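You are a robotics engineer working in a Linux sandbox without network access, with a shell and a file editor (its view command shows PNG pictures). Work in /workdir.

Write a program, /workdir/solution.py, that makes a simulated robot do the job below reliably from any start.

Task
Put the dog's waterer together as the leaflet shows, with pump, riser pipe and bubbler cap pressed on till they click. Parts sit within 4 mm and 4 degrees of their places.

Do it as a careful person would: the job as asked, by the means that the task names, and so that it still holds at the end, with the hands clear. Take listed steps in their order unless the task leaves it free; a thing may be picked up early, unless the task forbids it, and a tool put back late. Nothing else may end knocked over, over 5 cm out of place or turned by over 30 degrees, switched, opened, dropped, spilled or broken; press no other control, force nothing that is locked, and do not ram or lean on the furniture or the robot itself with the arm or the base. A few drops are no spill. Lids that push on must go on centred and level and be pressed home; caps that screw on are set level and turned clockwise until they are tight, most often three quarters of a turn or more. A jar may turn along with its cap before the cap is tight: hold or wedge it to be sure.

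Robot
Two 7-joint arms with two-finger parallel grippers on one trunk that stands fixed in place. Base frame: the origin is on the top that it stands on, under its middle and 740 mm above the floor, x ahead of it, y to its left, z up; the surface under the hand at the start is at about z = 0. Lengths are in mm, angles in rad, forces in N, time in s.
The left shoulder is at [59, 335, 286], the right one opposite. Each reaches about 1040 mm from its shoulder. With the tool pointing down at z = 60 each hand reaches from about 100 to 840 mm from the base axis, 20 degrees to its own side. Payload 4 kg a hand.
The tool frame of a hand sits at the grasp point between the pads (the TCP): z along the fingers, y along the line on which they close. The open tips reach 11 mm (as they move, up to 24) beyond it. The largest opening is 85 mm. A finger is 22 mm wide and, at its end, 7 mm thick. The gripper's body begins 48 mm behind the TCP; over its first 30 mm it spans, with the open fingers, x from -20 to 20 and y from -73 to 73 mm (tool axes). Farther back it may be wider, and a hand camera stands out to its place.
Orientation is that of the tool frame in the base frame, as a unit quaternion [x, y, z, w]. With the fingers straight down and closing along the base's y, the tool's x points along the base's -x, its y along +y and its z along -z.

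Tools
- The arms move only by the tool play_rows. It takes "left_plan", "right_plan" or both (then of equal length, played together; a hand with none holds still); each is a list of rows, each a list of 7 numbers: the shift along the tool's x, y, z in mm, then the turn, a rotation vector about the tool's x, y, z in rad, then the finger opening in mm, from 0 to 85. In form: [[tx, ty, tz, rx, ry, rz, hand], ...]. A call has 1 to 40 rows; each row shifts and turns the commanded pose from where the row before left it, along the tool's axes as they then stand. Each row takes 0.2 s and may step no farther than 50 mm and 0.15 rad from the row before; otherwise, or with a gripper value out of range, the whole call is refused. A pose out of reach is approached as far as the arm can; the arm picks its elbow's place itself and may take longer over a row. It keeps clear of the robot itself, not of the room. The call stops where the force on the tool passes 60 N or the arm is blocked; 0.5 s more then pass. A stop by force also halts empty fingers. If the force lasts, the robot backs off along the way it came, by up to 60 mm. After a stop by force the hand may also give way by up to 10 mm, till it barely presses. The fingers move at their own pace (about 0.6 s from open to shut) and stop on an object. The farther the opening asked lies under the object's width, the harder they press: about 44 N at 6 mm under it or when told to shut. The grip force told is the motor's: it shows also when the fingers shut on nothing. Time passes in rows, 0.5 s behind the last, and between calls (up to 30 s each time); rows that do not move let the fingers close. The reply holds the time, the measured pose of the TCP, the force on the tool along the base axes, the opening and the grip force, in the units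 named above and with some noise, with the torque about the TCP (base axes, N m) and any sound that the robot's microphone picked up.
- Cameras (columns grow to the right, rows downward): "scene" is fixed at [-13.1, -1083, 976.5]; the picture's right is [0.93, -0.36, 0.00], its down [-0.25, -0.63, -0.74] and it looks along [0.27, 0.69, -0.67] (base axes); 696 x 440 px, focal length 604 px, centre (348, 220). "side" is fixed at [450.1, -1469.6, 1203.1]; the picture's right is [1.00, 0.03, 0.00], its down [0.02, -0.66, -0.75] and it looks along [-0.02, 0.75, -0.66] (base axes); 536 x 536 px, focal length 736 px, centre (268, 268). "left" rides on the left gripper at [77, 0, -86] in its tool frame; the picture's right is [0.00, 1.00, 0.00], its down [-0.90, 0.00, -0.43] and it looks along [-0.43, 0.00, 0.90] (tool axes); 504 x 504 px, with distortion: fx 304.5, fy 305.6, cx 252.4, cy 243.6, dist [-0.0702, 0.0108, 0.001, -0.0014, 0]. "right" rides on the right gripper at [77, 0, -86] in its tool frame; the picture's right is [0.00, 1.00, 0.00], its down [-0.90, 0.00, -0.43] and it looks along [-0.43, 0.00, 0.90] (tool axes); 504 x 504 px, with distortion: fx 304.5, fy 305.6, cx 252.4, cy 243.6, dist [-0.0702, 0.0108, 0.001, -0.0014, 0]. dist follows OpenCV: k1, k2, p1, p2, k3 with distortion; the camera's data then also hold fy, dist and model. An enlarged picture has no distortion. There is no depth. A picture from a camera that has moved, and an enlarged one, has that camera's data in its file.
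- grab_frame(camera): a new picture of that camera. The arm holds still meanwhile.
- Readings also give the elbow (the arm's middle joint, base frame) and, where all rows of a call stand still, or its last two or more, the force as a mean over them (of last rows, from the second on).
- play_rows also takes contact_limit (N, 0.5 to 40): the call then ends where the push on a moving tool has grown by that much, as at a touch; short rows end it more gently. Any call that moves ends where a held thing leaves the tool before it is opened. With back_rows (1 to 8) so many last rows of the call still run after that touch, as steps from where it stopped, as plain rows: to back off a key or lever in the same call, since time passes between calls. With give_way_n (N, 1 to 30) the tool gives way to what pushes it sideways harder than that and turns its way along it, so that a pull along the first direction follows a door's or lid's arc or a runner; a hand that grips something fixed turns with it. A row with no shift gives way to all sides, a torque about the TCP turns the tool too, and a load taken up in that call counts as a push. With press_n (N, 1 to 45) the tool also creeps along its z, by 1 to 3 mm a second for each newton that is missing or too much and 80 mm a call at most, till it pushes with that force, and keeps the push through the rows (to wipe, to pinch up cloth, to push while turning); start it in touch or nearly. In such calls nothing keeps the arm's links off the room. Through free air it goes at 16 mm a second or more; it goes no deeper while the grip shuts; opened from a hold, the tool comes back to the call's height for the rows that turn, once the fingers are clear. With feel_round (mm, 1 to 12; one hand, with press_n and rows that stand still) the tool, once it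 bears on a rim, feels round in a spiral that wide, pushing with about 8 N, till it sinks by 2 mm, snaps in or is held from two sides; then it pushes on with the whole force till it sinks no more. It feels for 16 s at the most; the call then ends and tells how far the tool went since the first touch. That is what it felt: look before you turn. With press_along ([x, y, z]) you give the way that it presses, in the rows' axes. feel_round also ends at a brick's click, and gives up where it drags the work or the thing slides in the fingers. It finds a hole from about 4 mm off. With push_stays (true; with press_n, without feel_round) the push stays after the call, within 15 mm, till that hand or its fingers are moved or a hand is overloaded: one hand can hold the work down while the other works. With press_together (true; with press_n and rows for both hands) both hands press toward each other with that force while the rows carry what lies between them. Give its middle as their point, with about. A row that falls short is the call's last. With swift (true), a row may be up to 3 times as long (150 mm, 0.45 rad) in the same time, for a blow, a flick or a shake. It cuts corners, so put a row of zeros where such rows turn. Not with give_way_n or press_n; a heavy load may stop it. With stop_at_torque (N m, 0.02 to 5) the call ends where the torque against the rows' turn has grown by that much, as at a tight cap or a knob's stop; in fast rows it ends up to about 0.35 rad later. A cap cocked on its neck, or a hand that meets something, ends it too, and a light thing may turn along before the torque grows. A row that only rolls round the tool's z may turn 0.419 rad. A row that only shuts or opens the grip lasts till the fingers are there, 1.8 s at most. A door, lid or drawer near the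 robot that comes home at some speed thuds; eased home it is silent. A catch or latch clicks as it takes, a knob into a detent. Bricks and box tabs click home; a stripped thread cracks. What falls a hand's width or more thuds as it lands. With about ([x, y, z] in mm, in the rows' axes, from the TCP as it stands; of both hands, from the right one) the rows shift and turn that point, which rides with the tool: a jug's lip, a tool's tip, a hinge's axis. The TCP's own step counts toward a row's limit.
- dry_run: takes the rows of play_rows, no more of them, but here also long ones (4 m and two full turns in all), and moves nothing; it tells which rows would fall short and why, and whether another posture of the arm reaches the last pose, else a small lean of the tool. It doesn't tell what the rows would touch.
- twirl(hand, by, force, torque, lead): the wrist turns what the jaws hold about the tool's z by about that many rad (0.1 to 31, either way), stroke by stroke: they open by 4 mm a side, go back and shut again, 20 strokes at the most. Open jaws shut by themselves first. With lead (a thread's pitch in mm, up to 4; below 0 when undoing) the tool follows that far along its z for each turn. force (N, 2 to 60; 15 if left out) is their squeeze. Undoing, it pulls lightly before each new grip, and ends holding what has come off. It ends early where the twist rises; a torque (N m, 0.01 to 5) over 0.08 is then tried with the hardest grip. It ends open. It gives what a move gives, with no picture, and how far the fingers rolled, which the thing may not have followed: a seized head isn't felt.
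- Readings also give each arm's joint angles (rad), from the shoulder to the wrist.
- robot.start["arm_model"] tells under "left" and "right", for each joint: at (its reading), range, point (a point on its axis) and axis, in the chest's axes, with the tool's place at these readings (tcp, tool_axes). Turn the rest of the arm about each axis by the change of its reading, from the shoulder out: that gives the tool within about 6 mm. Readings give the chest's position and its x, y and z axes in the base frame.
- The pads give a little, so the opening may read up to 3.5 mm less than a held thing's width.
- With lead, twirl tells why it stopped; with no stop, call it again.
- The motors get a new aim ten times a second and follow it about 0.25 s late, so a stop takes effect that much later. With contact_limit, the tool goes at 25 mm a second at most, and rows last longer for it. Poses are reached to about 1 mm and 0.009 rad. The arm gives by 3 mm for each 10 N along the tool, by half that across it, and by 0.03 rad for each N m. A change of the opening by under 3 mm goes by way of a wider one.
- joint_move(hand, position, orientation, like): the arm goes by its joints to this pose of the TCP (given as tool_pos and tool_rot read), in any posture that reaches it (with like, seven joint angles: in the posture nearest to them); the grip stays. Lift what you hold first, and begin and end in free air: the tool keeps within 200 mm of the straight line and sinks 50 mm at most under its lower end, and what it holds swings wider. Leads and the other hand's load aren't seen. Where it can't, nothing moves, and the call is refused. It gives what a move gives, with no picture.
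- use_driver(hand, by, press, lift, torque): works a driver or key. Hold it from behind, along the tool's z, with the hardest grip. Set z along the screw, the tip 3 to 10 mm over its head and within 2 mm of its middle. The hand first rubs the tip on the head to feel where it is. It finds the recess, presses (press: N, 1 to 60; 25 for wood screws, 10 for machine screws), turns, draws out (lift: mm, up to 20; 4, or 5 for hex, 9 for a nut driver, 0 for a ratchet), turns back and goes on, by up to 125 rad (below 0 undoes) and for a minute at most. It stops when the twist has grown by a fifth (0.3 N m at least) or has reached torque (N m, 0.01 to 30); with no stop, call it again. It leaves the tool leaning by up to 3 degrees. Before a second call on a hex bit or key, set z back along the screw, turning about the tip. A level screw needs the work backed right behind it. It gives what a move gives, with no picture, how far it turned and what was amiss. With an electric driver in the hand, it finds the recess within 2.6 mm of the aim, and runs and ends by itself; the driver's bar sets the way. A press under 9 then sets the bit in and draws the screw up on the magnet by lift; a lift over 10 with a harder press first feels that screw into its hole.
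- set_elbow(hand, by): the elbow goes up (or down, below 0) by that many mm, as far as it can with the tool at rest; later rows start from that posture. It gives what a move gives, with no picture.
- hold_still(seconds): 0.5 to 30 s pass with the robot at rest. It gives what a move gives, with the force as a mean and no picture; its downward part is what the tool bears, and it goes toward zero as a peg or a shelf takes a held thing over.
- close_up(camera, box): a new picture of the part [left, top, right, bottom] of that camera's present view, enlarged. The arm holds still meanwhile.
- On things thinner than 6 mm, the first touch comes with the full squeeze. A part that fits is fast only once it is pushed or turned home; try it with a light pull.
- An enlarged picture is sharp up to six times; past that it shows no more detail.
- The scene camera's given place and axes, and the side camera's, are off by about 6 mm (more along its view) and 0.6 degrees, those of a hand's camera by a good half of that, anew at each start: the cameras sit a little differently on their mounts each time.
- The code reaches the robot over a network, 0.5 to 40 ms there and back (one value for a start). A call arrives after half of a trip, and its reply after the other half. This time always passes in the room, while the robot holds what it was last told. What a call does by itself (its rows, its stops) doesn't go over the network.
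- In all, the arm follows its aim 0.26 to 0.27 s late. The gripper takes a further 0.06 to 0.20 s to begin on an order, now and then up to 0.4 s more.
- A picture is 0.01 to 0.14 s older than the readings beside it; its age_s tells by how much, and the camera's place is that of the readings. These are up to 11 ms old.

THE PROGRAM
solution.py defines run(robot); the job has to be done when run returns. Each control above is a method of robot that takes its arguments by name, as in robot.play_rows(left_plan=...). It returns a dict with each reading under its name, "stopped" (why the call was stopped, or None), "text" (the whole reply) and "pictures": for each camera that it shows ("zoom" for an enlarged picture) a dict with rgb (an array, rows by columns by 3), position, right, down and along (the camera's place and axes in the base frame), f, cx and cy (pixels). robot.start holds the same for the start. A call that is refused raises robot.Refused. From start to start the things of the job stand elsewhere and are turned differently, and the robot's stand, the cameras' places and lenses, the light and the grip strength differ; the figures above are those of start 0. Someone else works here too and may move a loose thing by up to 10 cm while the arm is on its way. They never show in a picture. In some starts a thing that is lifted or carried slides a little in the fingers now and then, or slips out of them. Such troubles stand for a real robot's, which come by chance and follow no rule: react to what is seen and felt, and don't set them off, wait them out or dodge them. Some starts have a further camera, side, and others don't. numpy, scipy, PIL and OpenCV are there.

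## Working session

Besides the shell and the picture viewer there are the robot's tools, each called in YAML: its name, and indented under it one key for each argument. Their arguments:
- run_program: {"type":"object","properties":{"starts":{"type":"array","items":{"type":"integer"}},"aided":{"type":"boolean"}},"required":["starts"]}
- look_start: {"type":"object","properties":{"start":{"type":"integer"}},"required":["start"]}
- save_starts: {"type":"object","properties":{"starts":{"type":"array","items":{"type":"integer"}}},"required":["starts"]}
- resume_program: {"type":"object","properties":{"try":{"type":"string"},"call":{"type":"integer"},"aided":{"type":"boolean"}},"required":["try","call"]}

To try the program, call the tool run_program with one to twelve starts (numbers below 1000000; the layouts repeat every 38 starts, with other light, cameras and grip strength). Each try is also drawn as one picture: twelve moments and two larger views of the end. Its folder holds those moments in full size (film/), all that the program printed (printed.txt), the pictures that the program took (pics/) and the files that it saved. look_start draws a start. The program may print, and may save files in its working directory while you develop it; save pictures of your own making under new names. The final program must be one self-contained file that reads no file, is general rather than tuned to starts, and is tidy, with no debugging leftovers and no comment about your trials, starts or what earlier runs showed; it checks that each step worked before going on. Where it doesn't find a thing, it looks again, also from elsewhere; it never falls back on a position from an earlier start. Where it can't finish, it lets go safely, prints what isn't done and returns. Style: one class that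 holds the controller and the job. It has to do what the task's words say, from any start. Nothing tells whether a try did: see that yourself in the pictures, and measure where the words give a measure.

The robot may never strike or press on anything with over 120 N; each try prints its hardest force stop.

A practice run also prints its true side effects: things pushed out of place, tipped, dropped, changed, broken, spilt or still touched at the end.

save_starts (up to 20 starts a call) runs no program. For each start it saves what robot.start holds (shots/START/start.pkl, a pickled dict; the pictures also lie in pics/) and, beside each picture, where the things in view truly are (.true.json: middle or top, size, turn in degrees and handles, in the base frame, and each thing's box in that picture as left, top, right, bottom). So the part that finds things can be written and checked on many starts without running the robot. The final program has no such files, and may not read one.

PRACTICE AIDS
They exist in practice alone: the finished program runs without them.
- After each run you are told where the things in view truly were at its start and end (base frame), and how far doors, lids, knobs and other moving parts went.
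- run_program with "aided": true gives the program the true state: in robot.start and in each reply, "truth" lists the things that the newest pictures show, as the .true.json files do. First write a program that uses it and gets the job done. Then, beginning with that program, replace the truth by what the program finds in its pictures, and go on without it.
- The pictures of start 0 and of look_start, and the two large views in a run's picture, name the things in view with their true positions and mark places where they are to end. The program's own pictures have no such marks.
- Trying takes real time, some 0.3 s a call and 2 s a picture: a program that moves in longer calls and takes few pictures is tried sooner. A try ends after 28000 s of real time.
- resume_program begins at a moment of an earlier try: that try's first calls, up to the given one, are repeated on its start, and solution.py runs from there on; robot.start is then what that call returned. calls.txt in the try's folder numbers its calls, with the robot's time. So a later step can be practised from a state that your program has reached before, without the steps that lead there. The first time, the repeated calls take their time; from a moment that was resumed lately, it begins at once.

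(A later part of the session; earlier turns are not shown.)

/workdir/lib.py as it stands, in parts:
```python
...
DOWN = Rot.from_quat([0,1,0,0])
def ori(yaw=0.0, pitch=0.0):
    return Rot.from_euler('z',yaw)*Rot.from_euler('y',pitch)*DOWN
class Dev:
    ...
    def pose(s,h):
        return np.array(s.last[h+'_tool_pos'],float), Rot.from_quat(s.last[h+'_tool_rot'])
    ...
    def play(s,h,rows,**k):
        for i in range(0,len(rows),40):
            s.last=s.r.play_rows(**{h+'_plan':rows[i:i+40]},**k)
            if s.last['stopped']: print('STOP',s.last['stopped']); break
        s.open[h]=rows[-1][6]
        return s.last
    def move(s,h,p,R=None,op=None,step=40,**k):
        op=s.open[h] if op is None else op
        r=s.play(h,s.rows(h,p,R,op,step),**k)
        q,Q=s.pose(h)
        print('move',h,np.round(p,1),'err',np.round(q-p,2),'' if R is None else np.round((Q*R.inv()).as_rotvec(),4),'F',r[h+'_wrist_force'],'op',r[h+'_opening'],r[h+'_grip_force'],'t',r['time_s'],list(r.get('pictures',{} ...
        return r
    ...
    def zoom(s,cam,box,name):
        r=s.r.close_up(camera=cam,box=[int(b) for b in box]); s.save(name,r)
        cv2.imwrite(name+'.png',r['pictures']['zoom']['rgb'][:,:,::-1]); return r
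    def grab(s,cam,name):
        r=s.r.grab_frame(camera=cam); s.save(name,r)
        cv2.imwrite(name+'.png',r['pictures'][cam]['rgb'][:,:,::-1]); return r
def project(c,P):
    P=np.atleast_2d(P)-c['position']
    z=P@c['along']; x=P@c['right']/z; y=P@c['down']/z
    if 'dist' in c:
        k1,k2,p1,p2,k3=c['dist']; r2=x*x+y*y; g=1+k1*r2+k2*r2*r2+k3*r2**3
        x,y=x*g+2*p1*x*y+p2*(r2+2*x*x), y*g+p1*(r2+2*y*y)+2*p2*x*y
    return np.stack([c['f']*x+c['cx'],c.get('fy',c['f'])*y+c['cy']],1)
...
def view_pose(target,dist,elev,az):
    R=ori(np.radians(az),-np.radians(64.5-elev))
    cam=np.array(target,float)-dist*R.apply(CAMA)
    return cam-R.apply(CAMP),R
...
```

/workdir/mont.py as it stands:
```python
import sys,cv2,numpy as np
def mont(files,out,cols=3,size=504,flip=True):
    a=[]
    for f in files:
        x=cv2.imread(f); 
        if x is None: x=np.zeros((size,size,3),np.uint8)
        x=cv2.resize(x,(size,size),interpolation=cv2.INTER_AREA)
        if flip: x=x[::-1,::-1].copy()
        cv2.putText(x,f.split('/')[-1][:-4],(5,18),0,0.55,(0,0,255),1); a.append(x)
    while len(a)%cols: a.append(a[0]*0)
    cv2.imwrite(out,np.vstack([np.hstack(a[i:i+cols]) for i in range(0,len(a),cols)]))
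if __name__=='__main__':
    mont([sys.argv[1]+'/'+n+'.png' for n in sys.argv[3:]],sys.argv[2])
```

View /workdir/v/a.png

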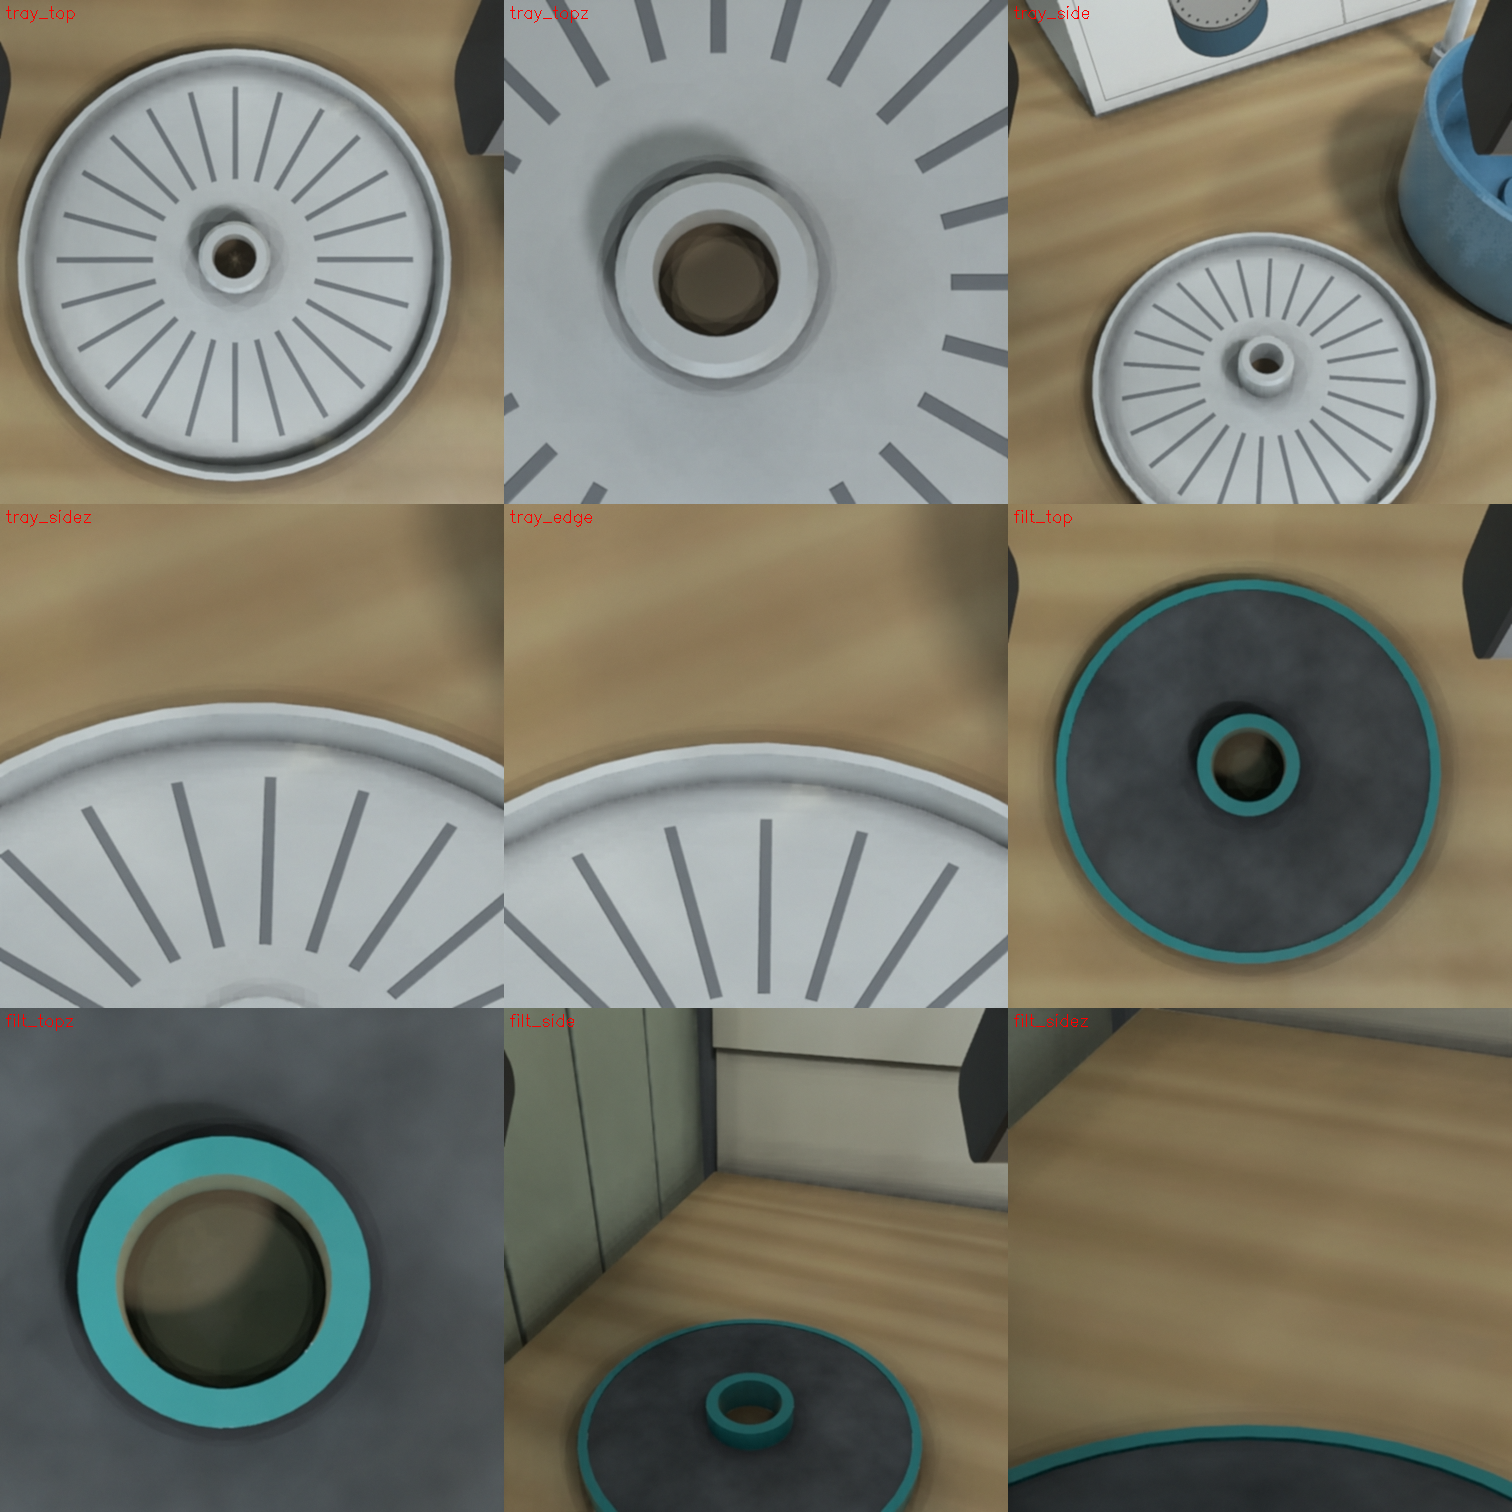

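View /workdir/v/b.png

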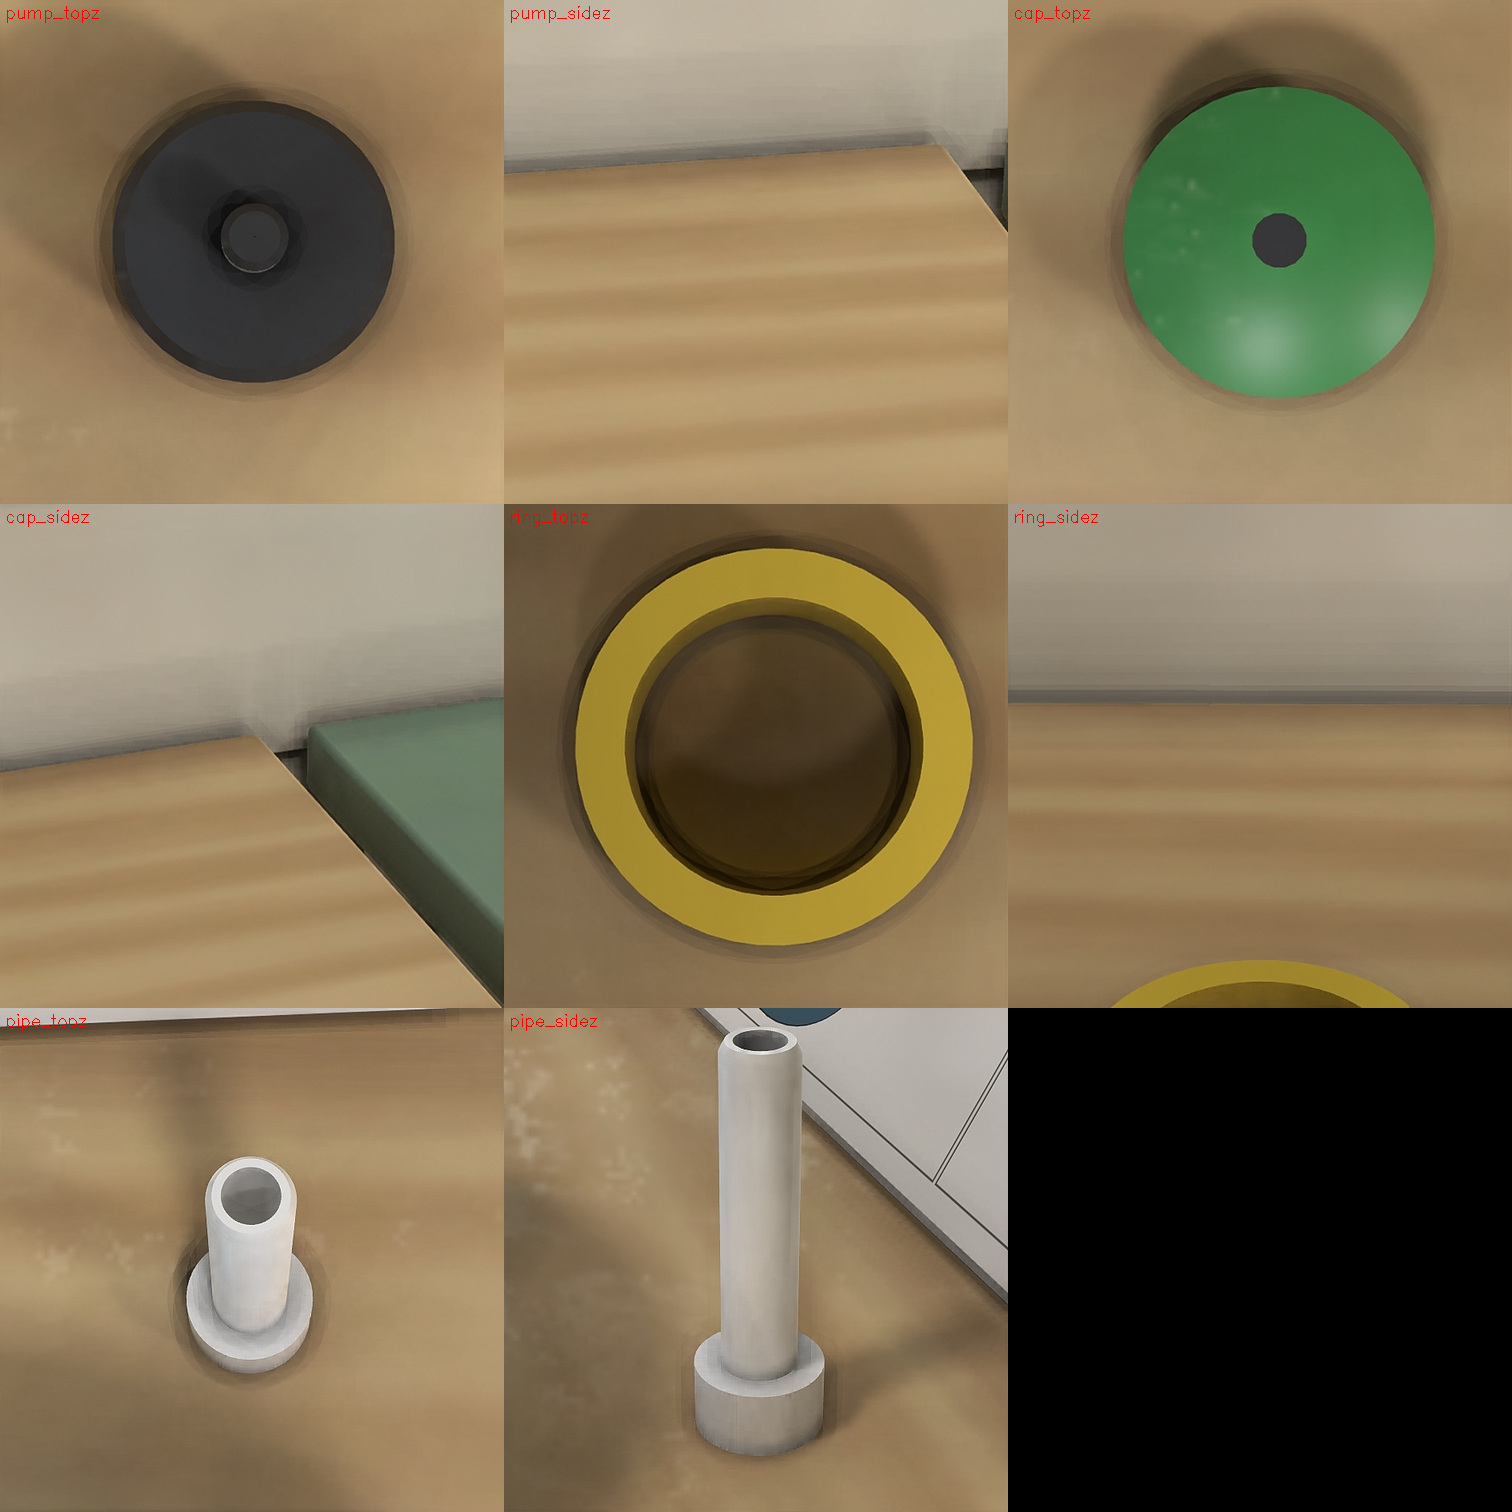

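View /workdir/v/c.png

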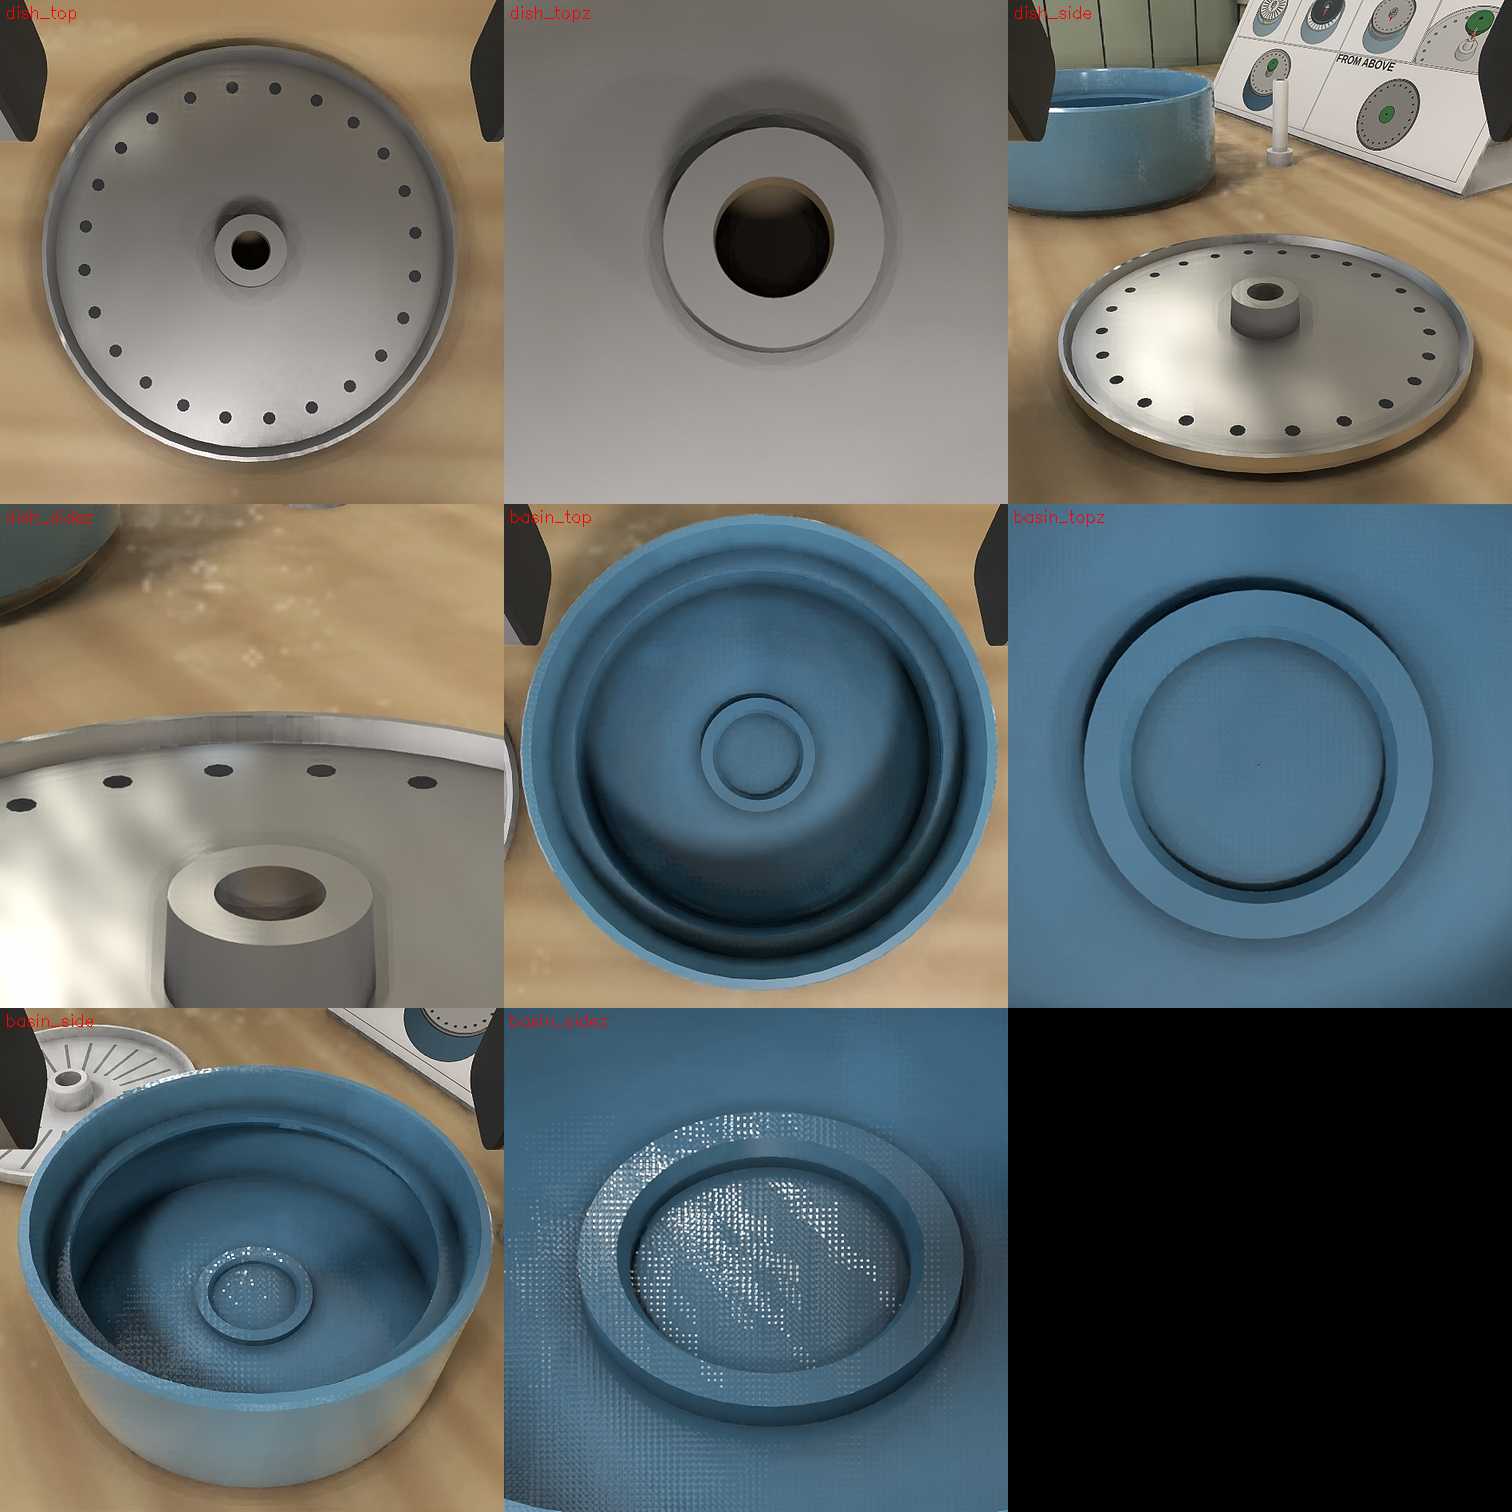

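```bash
cd /workdir && cat > probe3.py <<'E'
def run(robot):
    d=Dev(robot)
    T={t['name']:np.array(t['centre']) for t in robot.start['truth']}
    h='right'
    def show(tag):
        p,R=d.pose(h); print(tag,p,np.round((R*DOWN.inv()).as_rotvec()*1000,1),d.last['time_s'])
    show('start')
    for row in ([0,40,40],[40,0,40],[0,-40,40],[-40,0,40]):
        d.play(h,[row+[0,0,0,85]]); show(str(row))
        d.play(h,[[0,0,0,0,0,0,85]]); show('  still')
    for s in (0.3,0.3,0.3,0.3,-0.3,-0.3,-0.3,-0.3,1,-1,1,-1):
        d.play(h,[[s,0,0,0,0,0,85]]); show('x %.1f'%s)
    for s in (0.3,0.3,0.3,-0.3,-0.3,-0.3):
        d.play(h,[[0,s,0,0,0,0,85]]); show('y %.1f'%s)
    for s in (0.003,0.003,0.003,-0.003,-0.003,-0.003):
        d.play(h,[[0,0,0,s,0,0,85]]); show('rx %.3f'%s)
    for k in range(3):
        d.play(h,[[0,0,4,0,0,0,85]]*10); show('slow down')
    print(robot.dry_run(right_plan=[[0,-300,0,0,0,0,85],[300,0,0,0,0,0,85]]))
    print(robot.dry_run(right_plan=[[0,0,-10,0,0,0,85]]))
    print(robot.dry_run(right_plan=[[350,-230,30,0,0,0,85]]))
    d.move(h,[400,-300,300],ori())
    for n,k,az in (('waterer pump','pump',-60),('bubbler cap','cap',-110),('foam ring','ring',-60)):
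        p,R=view_pose(T[n],280,25,az)
        d.move(h,[p[0],p[1],250],R); d.move(h,p,R)
        c=d.grab(h,'tmp')['pictures'][h]; u,v=project(c,T[n])[0]
        d.zoom(h,(u-42,v-42,u+42,v+42),k+'_sidez')
        d.move(h,[p[0],p[1],250],R)
    d.move(h,[400,-300,300],ori())
    h='left'
    for n,k,az in (('filter tray','tray',-40),('carbon filter','filt',20)):
        p,R=view_pose(T[n],280,25,az)
        d.move(h,[p[0],p[1],250],R); d.move(h,p,R)
        c=d.grab(h,'tmp')['pictures'][h]; u,v=project(c,T[n])[0]
        d.zoom(h,(u-42,v-42,u+42,v+42),k+'_sidez')
        d.zoom(h,(u-110,max(0,v-110),u+110,max(0,v-110)+220),k+'_side')
        d.move(h,[p[0],p[1],250],R)
E
cat lib.py probe3.py > solution.py
```

```text
(no output)
```

run_program:
  starts: [0]
  aided: true

```text
start 0: the program crashed; ended at 0 s after 1 calls; force stops 0; side effects: none; picture: runs/006_start0/film.png
truly, at the start (base frame, mm): waterer basin middle [350.0, -17.0, 40.0], turned 98.0 degrees; foam ring middle [588.0, -333.0, 12.0], turned 70.0 degrees; filter tray middle [330.0, 195.0, 10.0], turned -90.0 degrees; carbon filter middle [499.0, 428.0, 9.0], turned 132.0 degrees; drinking dish middle [345.0, -294.0, 12.0], turned -53.0 degrees; waterer pump middle [510.0, -517.0, 21.0], turned 77.0 degrees; riser pipe middle [503.0, -54.0, 38.0], turned -17.0 degrees; bubbler cap middle [419.0, -488.0, 13.0], turned 169.0 degrees; dog waterer leaflet middle [658.0, 6.0, 133.0], turned -87.0 degrees
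truly, at the end (base frame, mm): waterer basin middle [350.0, -17.0, 40.0], turned 98.0 degrees; foam ring middle [588.0, -333.0, 12.0], turned 70.0 degrees; filter tray middle [330.0, 195.0, 10.0], turned -90.0 degrees; carbon filter middle [499.0, 428.0, 9.0], turned 132.0 degrees; drinking dish middle [345.0, -294.0, 12.0], turned -53.0 degrees; waterer pump middle [510.0, -517.0, 21.0], turned 77.0 degrees; riser pipe middle [503.0, -54.0, 38.0], turned -17.0 degrees; bubbler cap middle [419.0, -488.0, 13.0], turned 169.0 degrees; dog waterer leaflet middle [658.0, 6.0, 133.0], turned -87.0 degrees
start [ 410.7 -206.7  349.2] [0. 0. 0.] 0.0
Traceback (most recent call last):
  File "solution.py", line 72, in run
    d.play(h,[row+[0,0,0,85]]); show(str(row))
    ~~~~~~^^^^^^^^^^^^^^^^^^^^
  File "solution.py", line 23, in play
    s.last=s.r.play_rows(**{h+'_plan':rows[i:i+40]},**k)
           ~~~~~~~~~~~~~^^^^^^^^^^^^^^^^^^^^^^^^^^^^^^^^
Refused: row 1 steps farther than a row can; nothing moved
```

```bash
cd /workdir && head -c 7000 runs/006_start0/printed.txt | grep -v '^move'; python3 mont.py runs/006_start0 v/a.png pump_sidez cap_sidez ring_sidez tray_sidez filt_sidez tray_side
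```

```text
start [ 410.7 -206.7  349.2] [0. 0. 0.] 0.0
Traceback (most recent call last):
  File "solution.py", line 72, in run
    d.play(h,[row+[0,0,0,85]]); show(str(row))
    ~~~~~~^^^^^^^^^^^^^^^^^^^^
  File "solution.py", line 23, in play
    s.last=s.r.play_rows(**{h+'_plan':rows[i:i+40]},**k)
           ~~~~~~~~~~~~~^^^^^^^^^^^^^^^^^^^^^^^^^^^^^^^^
Refused: row 1 steps farther than a row can; nothing moved[ WARN:0@0.020] global loadsave.cpp:275 findDecoder imread_('runs/006_start0/pump_sidez.png'): can't open/read file: check file path/integrity
[ WARN:0@0.025] global loadsave.cpp:275 findDecoder imread_('runs/006_start0/cap_sidez.png'): can't open/read file: check file path/integrity
[ WARN:0@0.031] global loadsave.cpp:275 findDecoder imread_('runs/006_start0/ring_sidez.png'): can't open/read file: check file path/integrity
[ WARN:0@0.035] global loadsave.cpp:275 findDecoder imread_('runs/006_start0/tray_sidez.png'): can't open/read file: check file path/integrity
[ WARN:0@0.039] global loadsave.cpp:275 findDecoder imread_('runs/006_start0/filt_sidez.png'): can't open/read file: check file path/integrity
[ WARN:0@0.043] global loadsave.cpp:275 findDecoder imread_('runs/006_start0/tray_side.png'): can't open/read file: check file path/integrity
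```

View /workdir/v/a.png

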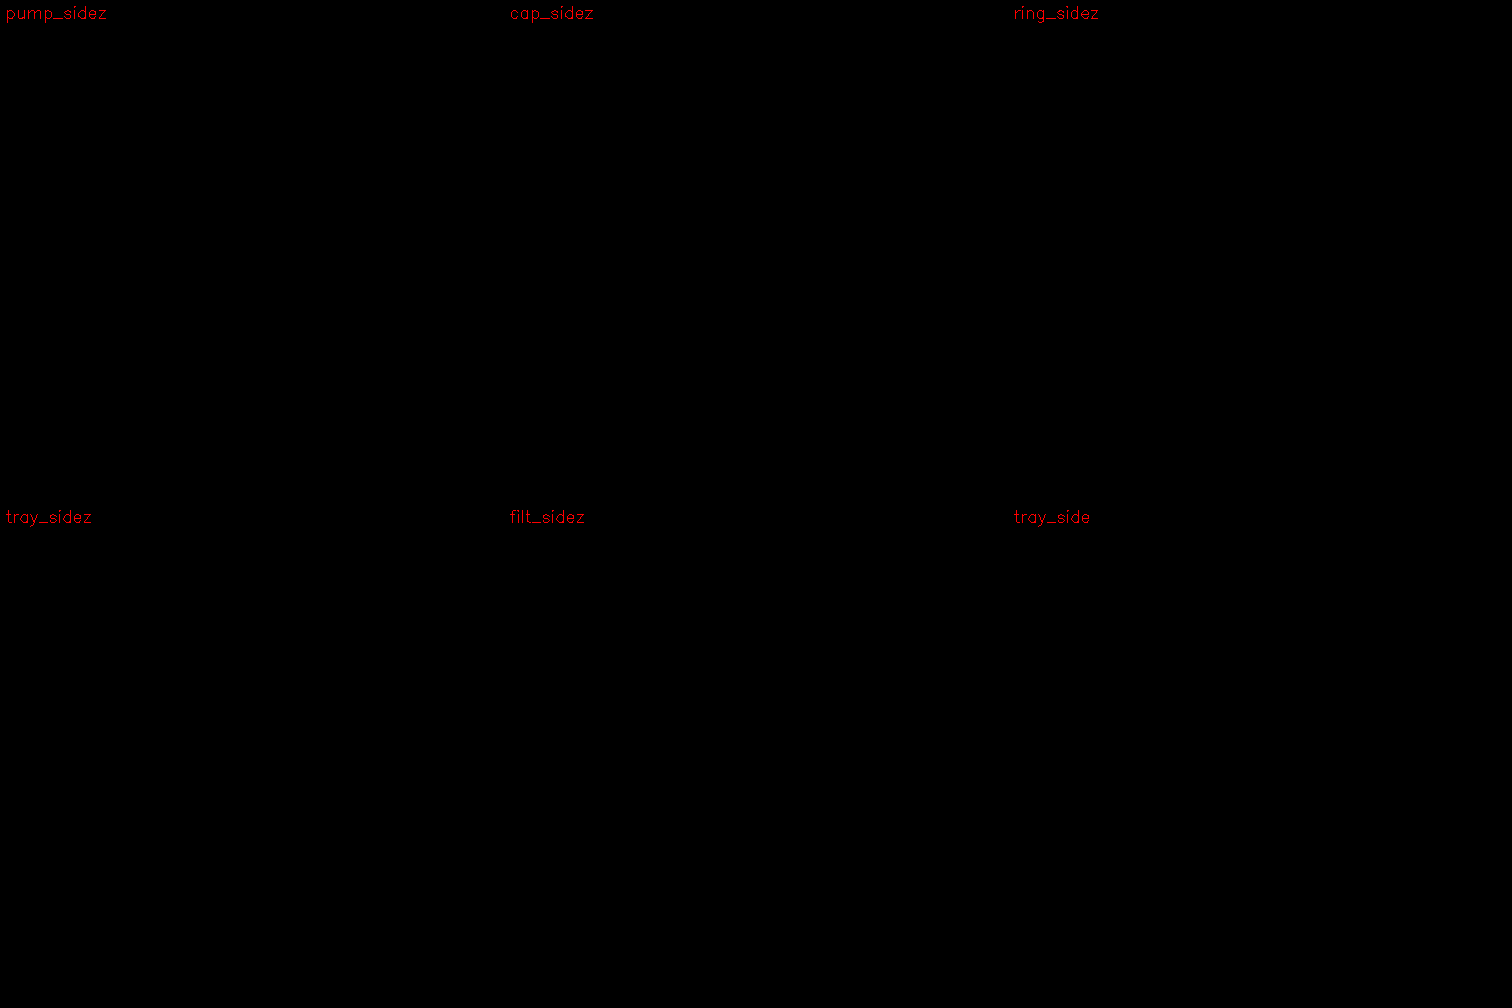

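```bash
cd /workdir && sed -i 's/(\[0,40,40\],\[40,0,40\],\[0,-40,40\],\[-40,0,40\])/([0,35,25],[35,0,25],[0,-35,25],[-35,0,25])/' probe3.py && cat lib.py probe3.py > solution.py
```

```text
(no output)
```

run_program:
  starts: [0]
  aided: true

```text
start 0: the program ran to its end; ended at 60 s after 67 calls; force stops 0; side effects: none; picture: runs/007_start0/film.png
truly, at the start (base frame, mm): waterer basin middle [350.0, -17.0, 40.0], turned 98.0 degrees; foam ring middle [588.0, -333.0, 12.0], turned 70.0 degrees; filter tray middle [330.0, 195.0, 10.0], turned -90.0 degrees; carbon filter middle [499.0, 428.0, 9.0], turned 132.0 degrees; drinking dish middle [345.0, -294.0, 12.0], turned -53.0 degrees; waterer pump middle [510.0, -517.0, 21.0], turned 77.0 degrees; riser pipe middle [503.0, -54.0, 38.0], turned -17.0 degrees; bubbler cap middle [419.0, -488.0, 13.0], turned 169.0 degrees; dog waterer leaflet middle [658.0, 6.0, 133.0], turned -87.0 degrees
truly, at the end (base frame, mm): waterer basin middle [350.0, -17.0, 40.0], turned 98.0 degrees; foam ring middle [588.0, -333.0, 12.0], turned 70.0 degrees; filter tray middle [330.0, 195.0, 10.0], turned -90.0 degrees; carbon filter middle [499.0, 428.0, 9.0], turned 132.0 degrees; drinking dish middle [345.0, -294.0, 12.0], turned -53.0 degrees; waterer pump middle [510.0, -517.0, 21.0], turned 77.0 degrees; riser pipe middle [503.0, -54.0, 38.0], turned -17.0 degrees; bubbler cap middle [419.0, -488.0, 13.0], turned 169.0 degrees; dog waterer leaflet middle [658.0, 6.0, 133.0], turned -87.0 degrees
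], 'pictures': {}}
move right [ 400 -300  300] err [ 0.8  0.9 -1.1] [ 0.004 -0.004  0.   ] F [-0.2, -0.1, 0.3] op 85.2 0.1 t 32.8 []
move right [ 440.2 -396.1  250. ] err [-1.79 -0.12  0.7 ] [ 0.0016  0.0048 -0.0039] F [0.2, -0.6, -1.2] op 85.2 0.0 t 35.4 []
move right [ 440.2 -396.1  122. ] err [-0.39 -0.42  0.99] [-0.0039 -0.0007  0.0024] F [-0.2, 0.1, -1.2] op 85.2 0.1 t 36.9 []
move right [ 440.2 -396.1  250. ] err [-0.39 -0.62 -0.1 ] [-0.002  -0.0011  0.0039] F [0.9, 0.3, 0.7] op 85.2 0.0 t 38.3 []
move right [ 466.8 -356.8  250. ] err [ 2.45 -0.1  -0.5 ] [ 0.0009  0.0025 -0.0054] F [-0.8, 0.0, -1.0] op 85.2 0.1 t 40.3 []
move right [ 466.8 -356.8  114. ] err [-0.05 -0.6  -0.71] [-0.0008 -0.0025  0.0012] F [0.2, -0.1, -0.8] op 85.2 0.0 t 41.7 []
move right [ 466.8 -356.8  250. ] err [0.35 0.6  1.1 ] [ 0.0019 -0.0052  0.0035] F [-0.5, -0.1, 0.1] op 85.2 0.0 t 43.3 []
move right [ 518.2 -212.1  250. ] err [ 0.61 -1.32 -0.3 ] [-0.0052  0.0057 -0.0046] F [-1.4, 0.8, -0.3] op 85.2 0.0 t 45.2 []
move right [ 518.2 -212.1  113. ] err [ 0.51  3.18 -0.51] [0.0005 0.0018 0.0016] F [-0.5, -0.2, 0.1] op 85.2 0.0 t 46.6 []
move right [ 518.2 -212.1  250. ] err [-1.09 -3.92  1.1 ] [0.0053 0.0012 0.0008] F [0.4, -0.5, 0.0] op 85.2 0.1 t 48.2 []
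move right [ 400 -300  300] err [-1.5  2.1 -1.2] [ 0.    -0.008  0.002] F [0.1, -0.1, -0.3] op 85.2 0.1 t 50.5 []
STOP stopped in row 6 (left hand): the arm was blocked (upper arm on something outside); the commanded pose is now the measured one
move left [223.  284.7 250. ] err [ 89.46 -55.45  14.1 ] [0.1248 0.2918 0.2906] F [-0.4, -0.9, -0.3] op 85.3 0.1 t 54.6 []
STOP stopped in row 2 (left hand): the arm was blocked (upper arm on something outside); the commanded pose is now the measured one
move left [223.  284.7 111. ] err [ 73.06 -46.95 122.89] [0.1321 0.2451 0.2393] F [-1.0, -0.3, 0.2] op 85.3 0.1 t 55.6 []
STOP stopped in row 2 (left hand): the arm was blocked (upper arm on something outside); the commanded pose is now the measured one
move left [223.  284.7 250. ] err [ 69.96 -44.95 -17.5 ] [0.1493 0.2379 0.2288] F [0.2, 0.2, 0.1] op 85.3 0.0 t 56.5 []
move left [367.8 380.2 250. ] err [ 0.6  -0.55 -0.1 ] [ 0.0013 -0.002  -0.0008] F [-0.3, 0.1, -0.9] op 85.3 0.1 t 58.8 []
move left [367.8 380.2 110. ] err [  0.9   -0.15 138.69] [-0.0028 -0.0008 -0.002 ] F [-0.6, -0.7, -0.4] op 85.3 0.0 t 59.5 []
move left [367.8 380.2 250. ] err [ 1.2  -0.35  0.  ] [-0.0034 -0.0009 -0.0001] F [0.9, -0.7, -0.1] op 85.3 0.0 t 60.4 []
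```

```bash
cd /workdir && head -c 7000 runs/007_start0/printed.txt | grep -v '^move'; python3 mont.py runs/007_start0 v/a.png pump_sidez cap_sidez ring_sidez tray_sidez filt_sidez tray_side
```

```text
start [ 410.7 -206.7  349.2] [0. 0. 0.] 0.0
[0, 35, 25] [ 408.9 -172.1  324.2] [-2.  2.  0.] 0.8
  still [ 408.6 -171.9  324.2] [0. 0. 2.] 1.6
[35, 0, 25] [ 374.6 -171.9  299.4] [-2. -4.  2.] 2.3
  still [ 374.5 -171.9  299.3] [0. 0. 0.] 3.0
[0, -35, 25] [ 373.9 -208.   274.2] [2. 0. 0.] 3.8
  still [ 373.9 -207.7  274.4] [ 0. -2.  0.] 4.5
[-35, 0, 25] [ 410.4 -207.7  247.5] [0. 4. 2.] 5.2
  still [ 410.2 -208.2  247.7] [0. 0. 2.] 6.0
x 0.3 [ 410.3 -208.1  248.9] [0. 0. 0.] 6.7
x 0.3 [ 409.3 -207.6  248.8] [0. 0. 0.] 7.5
x 0.3 [ 409.4 -207.6  248.9] [0. 0. 0.] 8.2
x 0.3 [ 409.4 -207.6  248.8] [0. 0. 0.] 8.9
x -0.3 [ 409.4 -207.6  248.8] [0. 0. 0.] 9.7
x -0.3 [ 409.4 -207.6  248.8] [0. 0. 0.] 10.4
x -0.3 [ 410.6 -207.   248.7] [0. 0. 2.] 11.1
x -0.3 [ 410.5 -207.1  248.7] [0. 0. 0.] 11.9
x 1.0 [ 410.5 -207.1  248.7] [0. 0. 0.] 12.6
x -1.0 [ 410.5 -207.1  248.7] [0. 0. 0.] 13.3
x 1.0 [ 409.5 -206.7  249.1] [0. 0. 0.] 14.1
x -1.0 [ 410.8 -206.1  249.3] [0. 0. 2.] 14.8
y 0.3 [ 410.8 -206.1  249.3] [0. 0. 0.] 15.5
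y 0.3 [ 410.8 -206.1  249.3] [0. 0. 0.] 16.3
y 0.3 [ 411.3 -205.1  249. ] [0. 0. 2.] 17.0
y -0.3 [ 411.3 -205.1  248.9] [0. 0. 0.] 17.8
y -0.3 [ 410.8 -206.1  249.1] [0. 0. 0.] 18.5
y -0.3 [ 410.8 -206.   250. ] [ 0. -2.  0.] 19.2
rx 0.003 [ 410.8 -206.   249.9] [0. 0. 0.] 20.0
rx 0.003 [ 410.3 -207.2  249.8] [0. 0. 0.] 20.7
rx 0.003 [ 410.4 -207.   249.8] [-6.  2.  2.] 21.4
rx -0.003 [ 410.3 -207.1  249.7] [-6.  2.  0.] 22.2
rx -0.003 [ 410.4 -207.3  248.8] [0. 0. 0.] 22.9
rx -0.003 [ 411.3 -207.6  248.9] [0. 0. 0.] 23.6
slow down [ 410.  -207.3  209.6] [0. 0. 0.] 26.2
slow down [ 409.8 -206.6  169.5] [0. 0. 2.] 28.7
slow down [ 410.5 -206.8  128.8] [0. 0. 2.] 31.2
{'stopped': None, 'text': 'every row is in reach', 'every row is in reach': '', 'truth': [{'name': 'waterer basin', 'centre': [350.0, -17.0, 40.0], 'size': [191.0, 191.0, 80.0], 'yaw': 98.0, 'tilt': 0, 'foot_top_z': [0.0, 80.0]}, {'name': 'foam ring', 'centre': [588.0, -333.0, 12.0], 'size': [58.0, 58.0, 24.0], 'yaw': 70.0, 'tilt': 0, 'foot_top_z': [0.0, 24.0]}, {'name': 'filter tray', 'centre': [330.0, 195.0, 10.0], 'size': [174.0, 174.0, 20.0], 'yaw': -90.0, 'tilt': 0, 'foot_top_z': [0.0, 20.0]}, {'name': 'carbon filter', 'centre': [499.0, 428.0, 9.0], 'size': [156.0, 156.0, 18.0], 'yaw': 132.0, 'tilt': 0, 'foot_top_z': [0.0, 18.0]}, {'name': 'drinking dish', 'centre': [345.0, -294.0, 12.0], 'size': [192.0, 192.0, 24.0], 'yaw': -53.0, 'tilt': 0, 'foot_top_z': [0.0, 24.0]}, {'name': 'waterer pump', 'centre': [510.0, -517.0, 21.0], 'size': [42.0, 42.0, 42.0], 'yaw': 77.0, 'tilt': 0, 'foot_top_z': [0.0, 42.0]}, {'name': 'riser pipe', 'centre': [503.0, -54.0, 38.0], 'size': [24.0, 24.0, 76.0], 'yaw': -17.0, 'tilt': 0, 'foot_top_z': [0.0, 76.0]}, {'name': 'bubbler cap', 'centre': [419.0, -488.0, 13.0], 'size': [46.0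, 46.0, 26.0], 'yaw': 169.0, 'tilt': 0, 'foot_top_z': [0.0, 26.0]}, {'name': 'dog waterer leaflet', 'centre': [658.0, 6.0, 133.0], 'size': [420.0, 193.0, 265.0], 'yaw': -87.0, 'tilt': 0, 'foot_top_z': [0.0, 265.0]}], 'pictures': {}}
{'stopped': None, 'text': 'every row is in reach', 'every row is in reach': '', 'truth': [{'name': 'waterer basin', 'centre': [350.0, -17.0, 40.0], 'size': [191.0, 191.0, 80.0], 'yaw': 98.0, 'tilt': 0, 'foot_top_z': [0.0, 80.0]}, {'name': 'foam ring', 'centre': [588.0, -333.0, 12.0], 'size': [58.0, 58.0, 24.0], 'yaw': 70.0, 'tilt': 0, 'foot_top_z': [0.0, 24.0]}, {'name': 'filter tray', 'centre': [330.0, 195.0, 10.0], 'size': [174.0, 174.0, 20.0], 'yaw': -90.0, 'tilt': 0, 'foot_top_z': [0.0, 20.0]}, {'name': 'carbon filter', 'centre': [499.0, 428.0, 9.0], 'size': [156.0, 156.0, 18.0], 'yaw': 132.0, 'tilt': 0, 'foot_top_z': [0.0, 18.0]}, {'name': 'drinking dish', 'centre': [345.0, -294.0, 12.0], 'size': [192.0, 192.0, 24.0], 'yaw': -53.0, 'tilt': 0, 'foot_top_z': [0.0, 24.0]}, {'name': 'waterer pump', 'centre': [510.0, -517.0, 21.0], 'size': [42.0, 42.0, 42.0], 'yaw': 77.0, 'tilt': 0, 'foot_top_z': [0.0, 42.0]}, {'name': 'riser pipe', 'centre': [503.0, -54.0, 38.0], 'size': [24.0, 24.0, 76.0], 'yaw': -17.0, 'tilt': 0, 'foot_top_z': [0.0, 76.0]}, {'name': 'bubbler cap', 'centre': [419.0, -488.0, 13.0], 'size': [46.0, 46.0, 26.0], 'yaw': 169.0, 'tilt': 0, 'foot_top_z': [0.0, 26.0]}, {'name': 'dog waterer leaflet', 'centre': [658.0, 6.0, 133.0], 'size': [420.0, 193.0, 265.0], 'yaw': -87.0, 'tilt': 0, 'foot_top_z': [0.0, 265.0]}], 'pictures': {}}
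{'stopped': None, 'text': 'right hand would fall short: row 1 (row 1: joint 4 at its end (1 is at the shoulder); short by 224.0 mm and 0.0 rad; no clear posture reaches the last pose from here; it does with the tool turned by [0.524, 0.0, 0.0] rad about the base axes)', 'right hand would fall short': 'row 1 (row 1: joint 4 at its end (1 is at the shoulder); short by 224.0 mm and 0.0 rad; no clear posture reaches the last pose from here; it does with the tool turned by [0.524, 0.0, 0.0] rad about the base axes)', 'truth': [{'name': 'waterer basin', 'centre': [350.0, -17.0, 40.0], 'size': [191.0, 191.0, 80.0], 'yaw': 98.0, 'tilt': 0, 'foot_top_z': [0.0, 80.0]}, {'name': 'foam ring', 'centre': [588.0, -333.0, 12.0], 'size': [58.0, 58.0, 24.0], 'yaw': 70.0, 'tilt': 0, 'foot_top_z': [0.0, 24.0]}, {'name': 'filter tray', 'centre': [330.0, 195.0, 10.0], 'size': [174.0, 174.0, 20.0], 'yaw': -90.0, 'tilt': 0, 'foot_top_z': [0.0, 20.0]}, {'name': 'carbon filter', 'centre': [499.0, 428.0, 9.0], 'size': [156.0, 156.0, 18.0], 'yaw': 132.0, 'tilt': 0, 'foot_top_z': [0.0, 18.0]}, {'name': 'drinking dish', 'centre': [345.0, -294.0, 12.0], 'size': [192.0, 192.0, 24.0], 'yaw': -53.0, 'tilt': 0, 'foot_top_z': [0.0, 24.0]}, {'name': 'waterer pump', 'centre': [510.0, -517.0, 21.0], 'size': [42.0, 42.0, 42.0], 'yaw': 77.0, 'tilt': 0, 'foot_top_z': [0.0, 42.0]}, {'name': 'riser pipe', 'centre': [503.0, -54.0, 38.0], 'size': [24.0, 24.0, 76.0], 'yaw': -17.0, 'tilt': 0, 'foot_top_z': [0.0, 76.0]}, {'name': 'bubbler cap', 'centre': [419.0, -488.0, 13.0], 'size': [46.0, 46.0, 26.0], 'yaw': 169.0, 'tilt': 0, 'foot_top_z': [0.0, 26.0]}, {'name': 'dog waterer leaflet', 'centre': [658.0, 6.0, 133.0], 'size': [420.0, 193.0, 265.0], 'yaw': -87.0, 'tilt': 0, 'foot_top_z': [0.0, 265.0]}], 'pictures': {}}
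```

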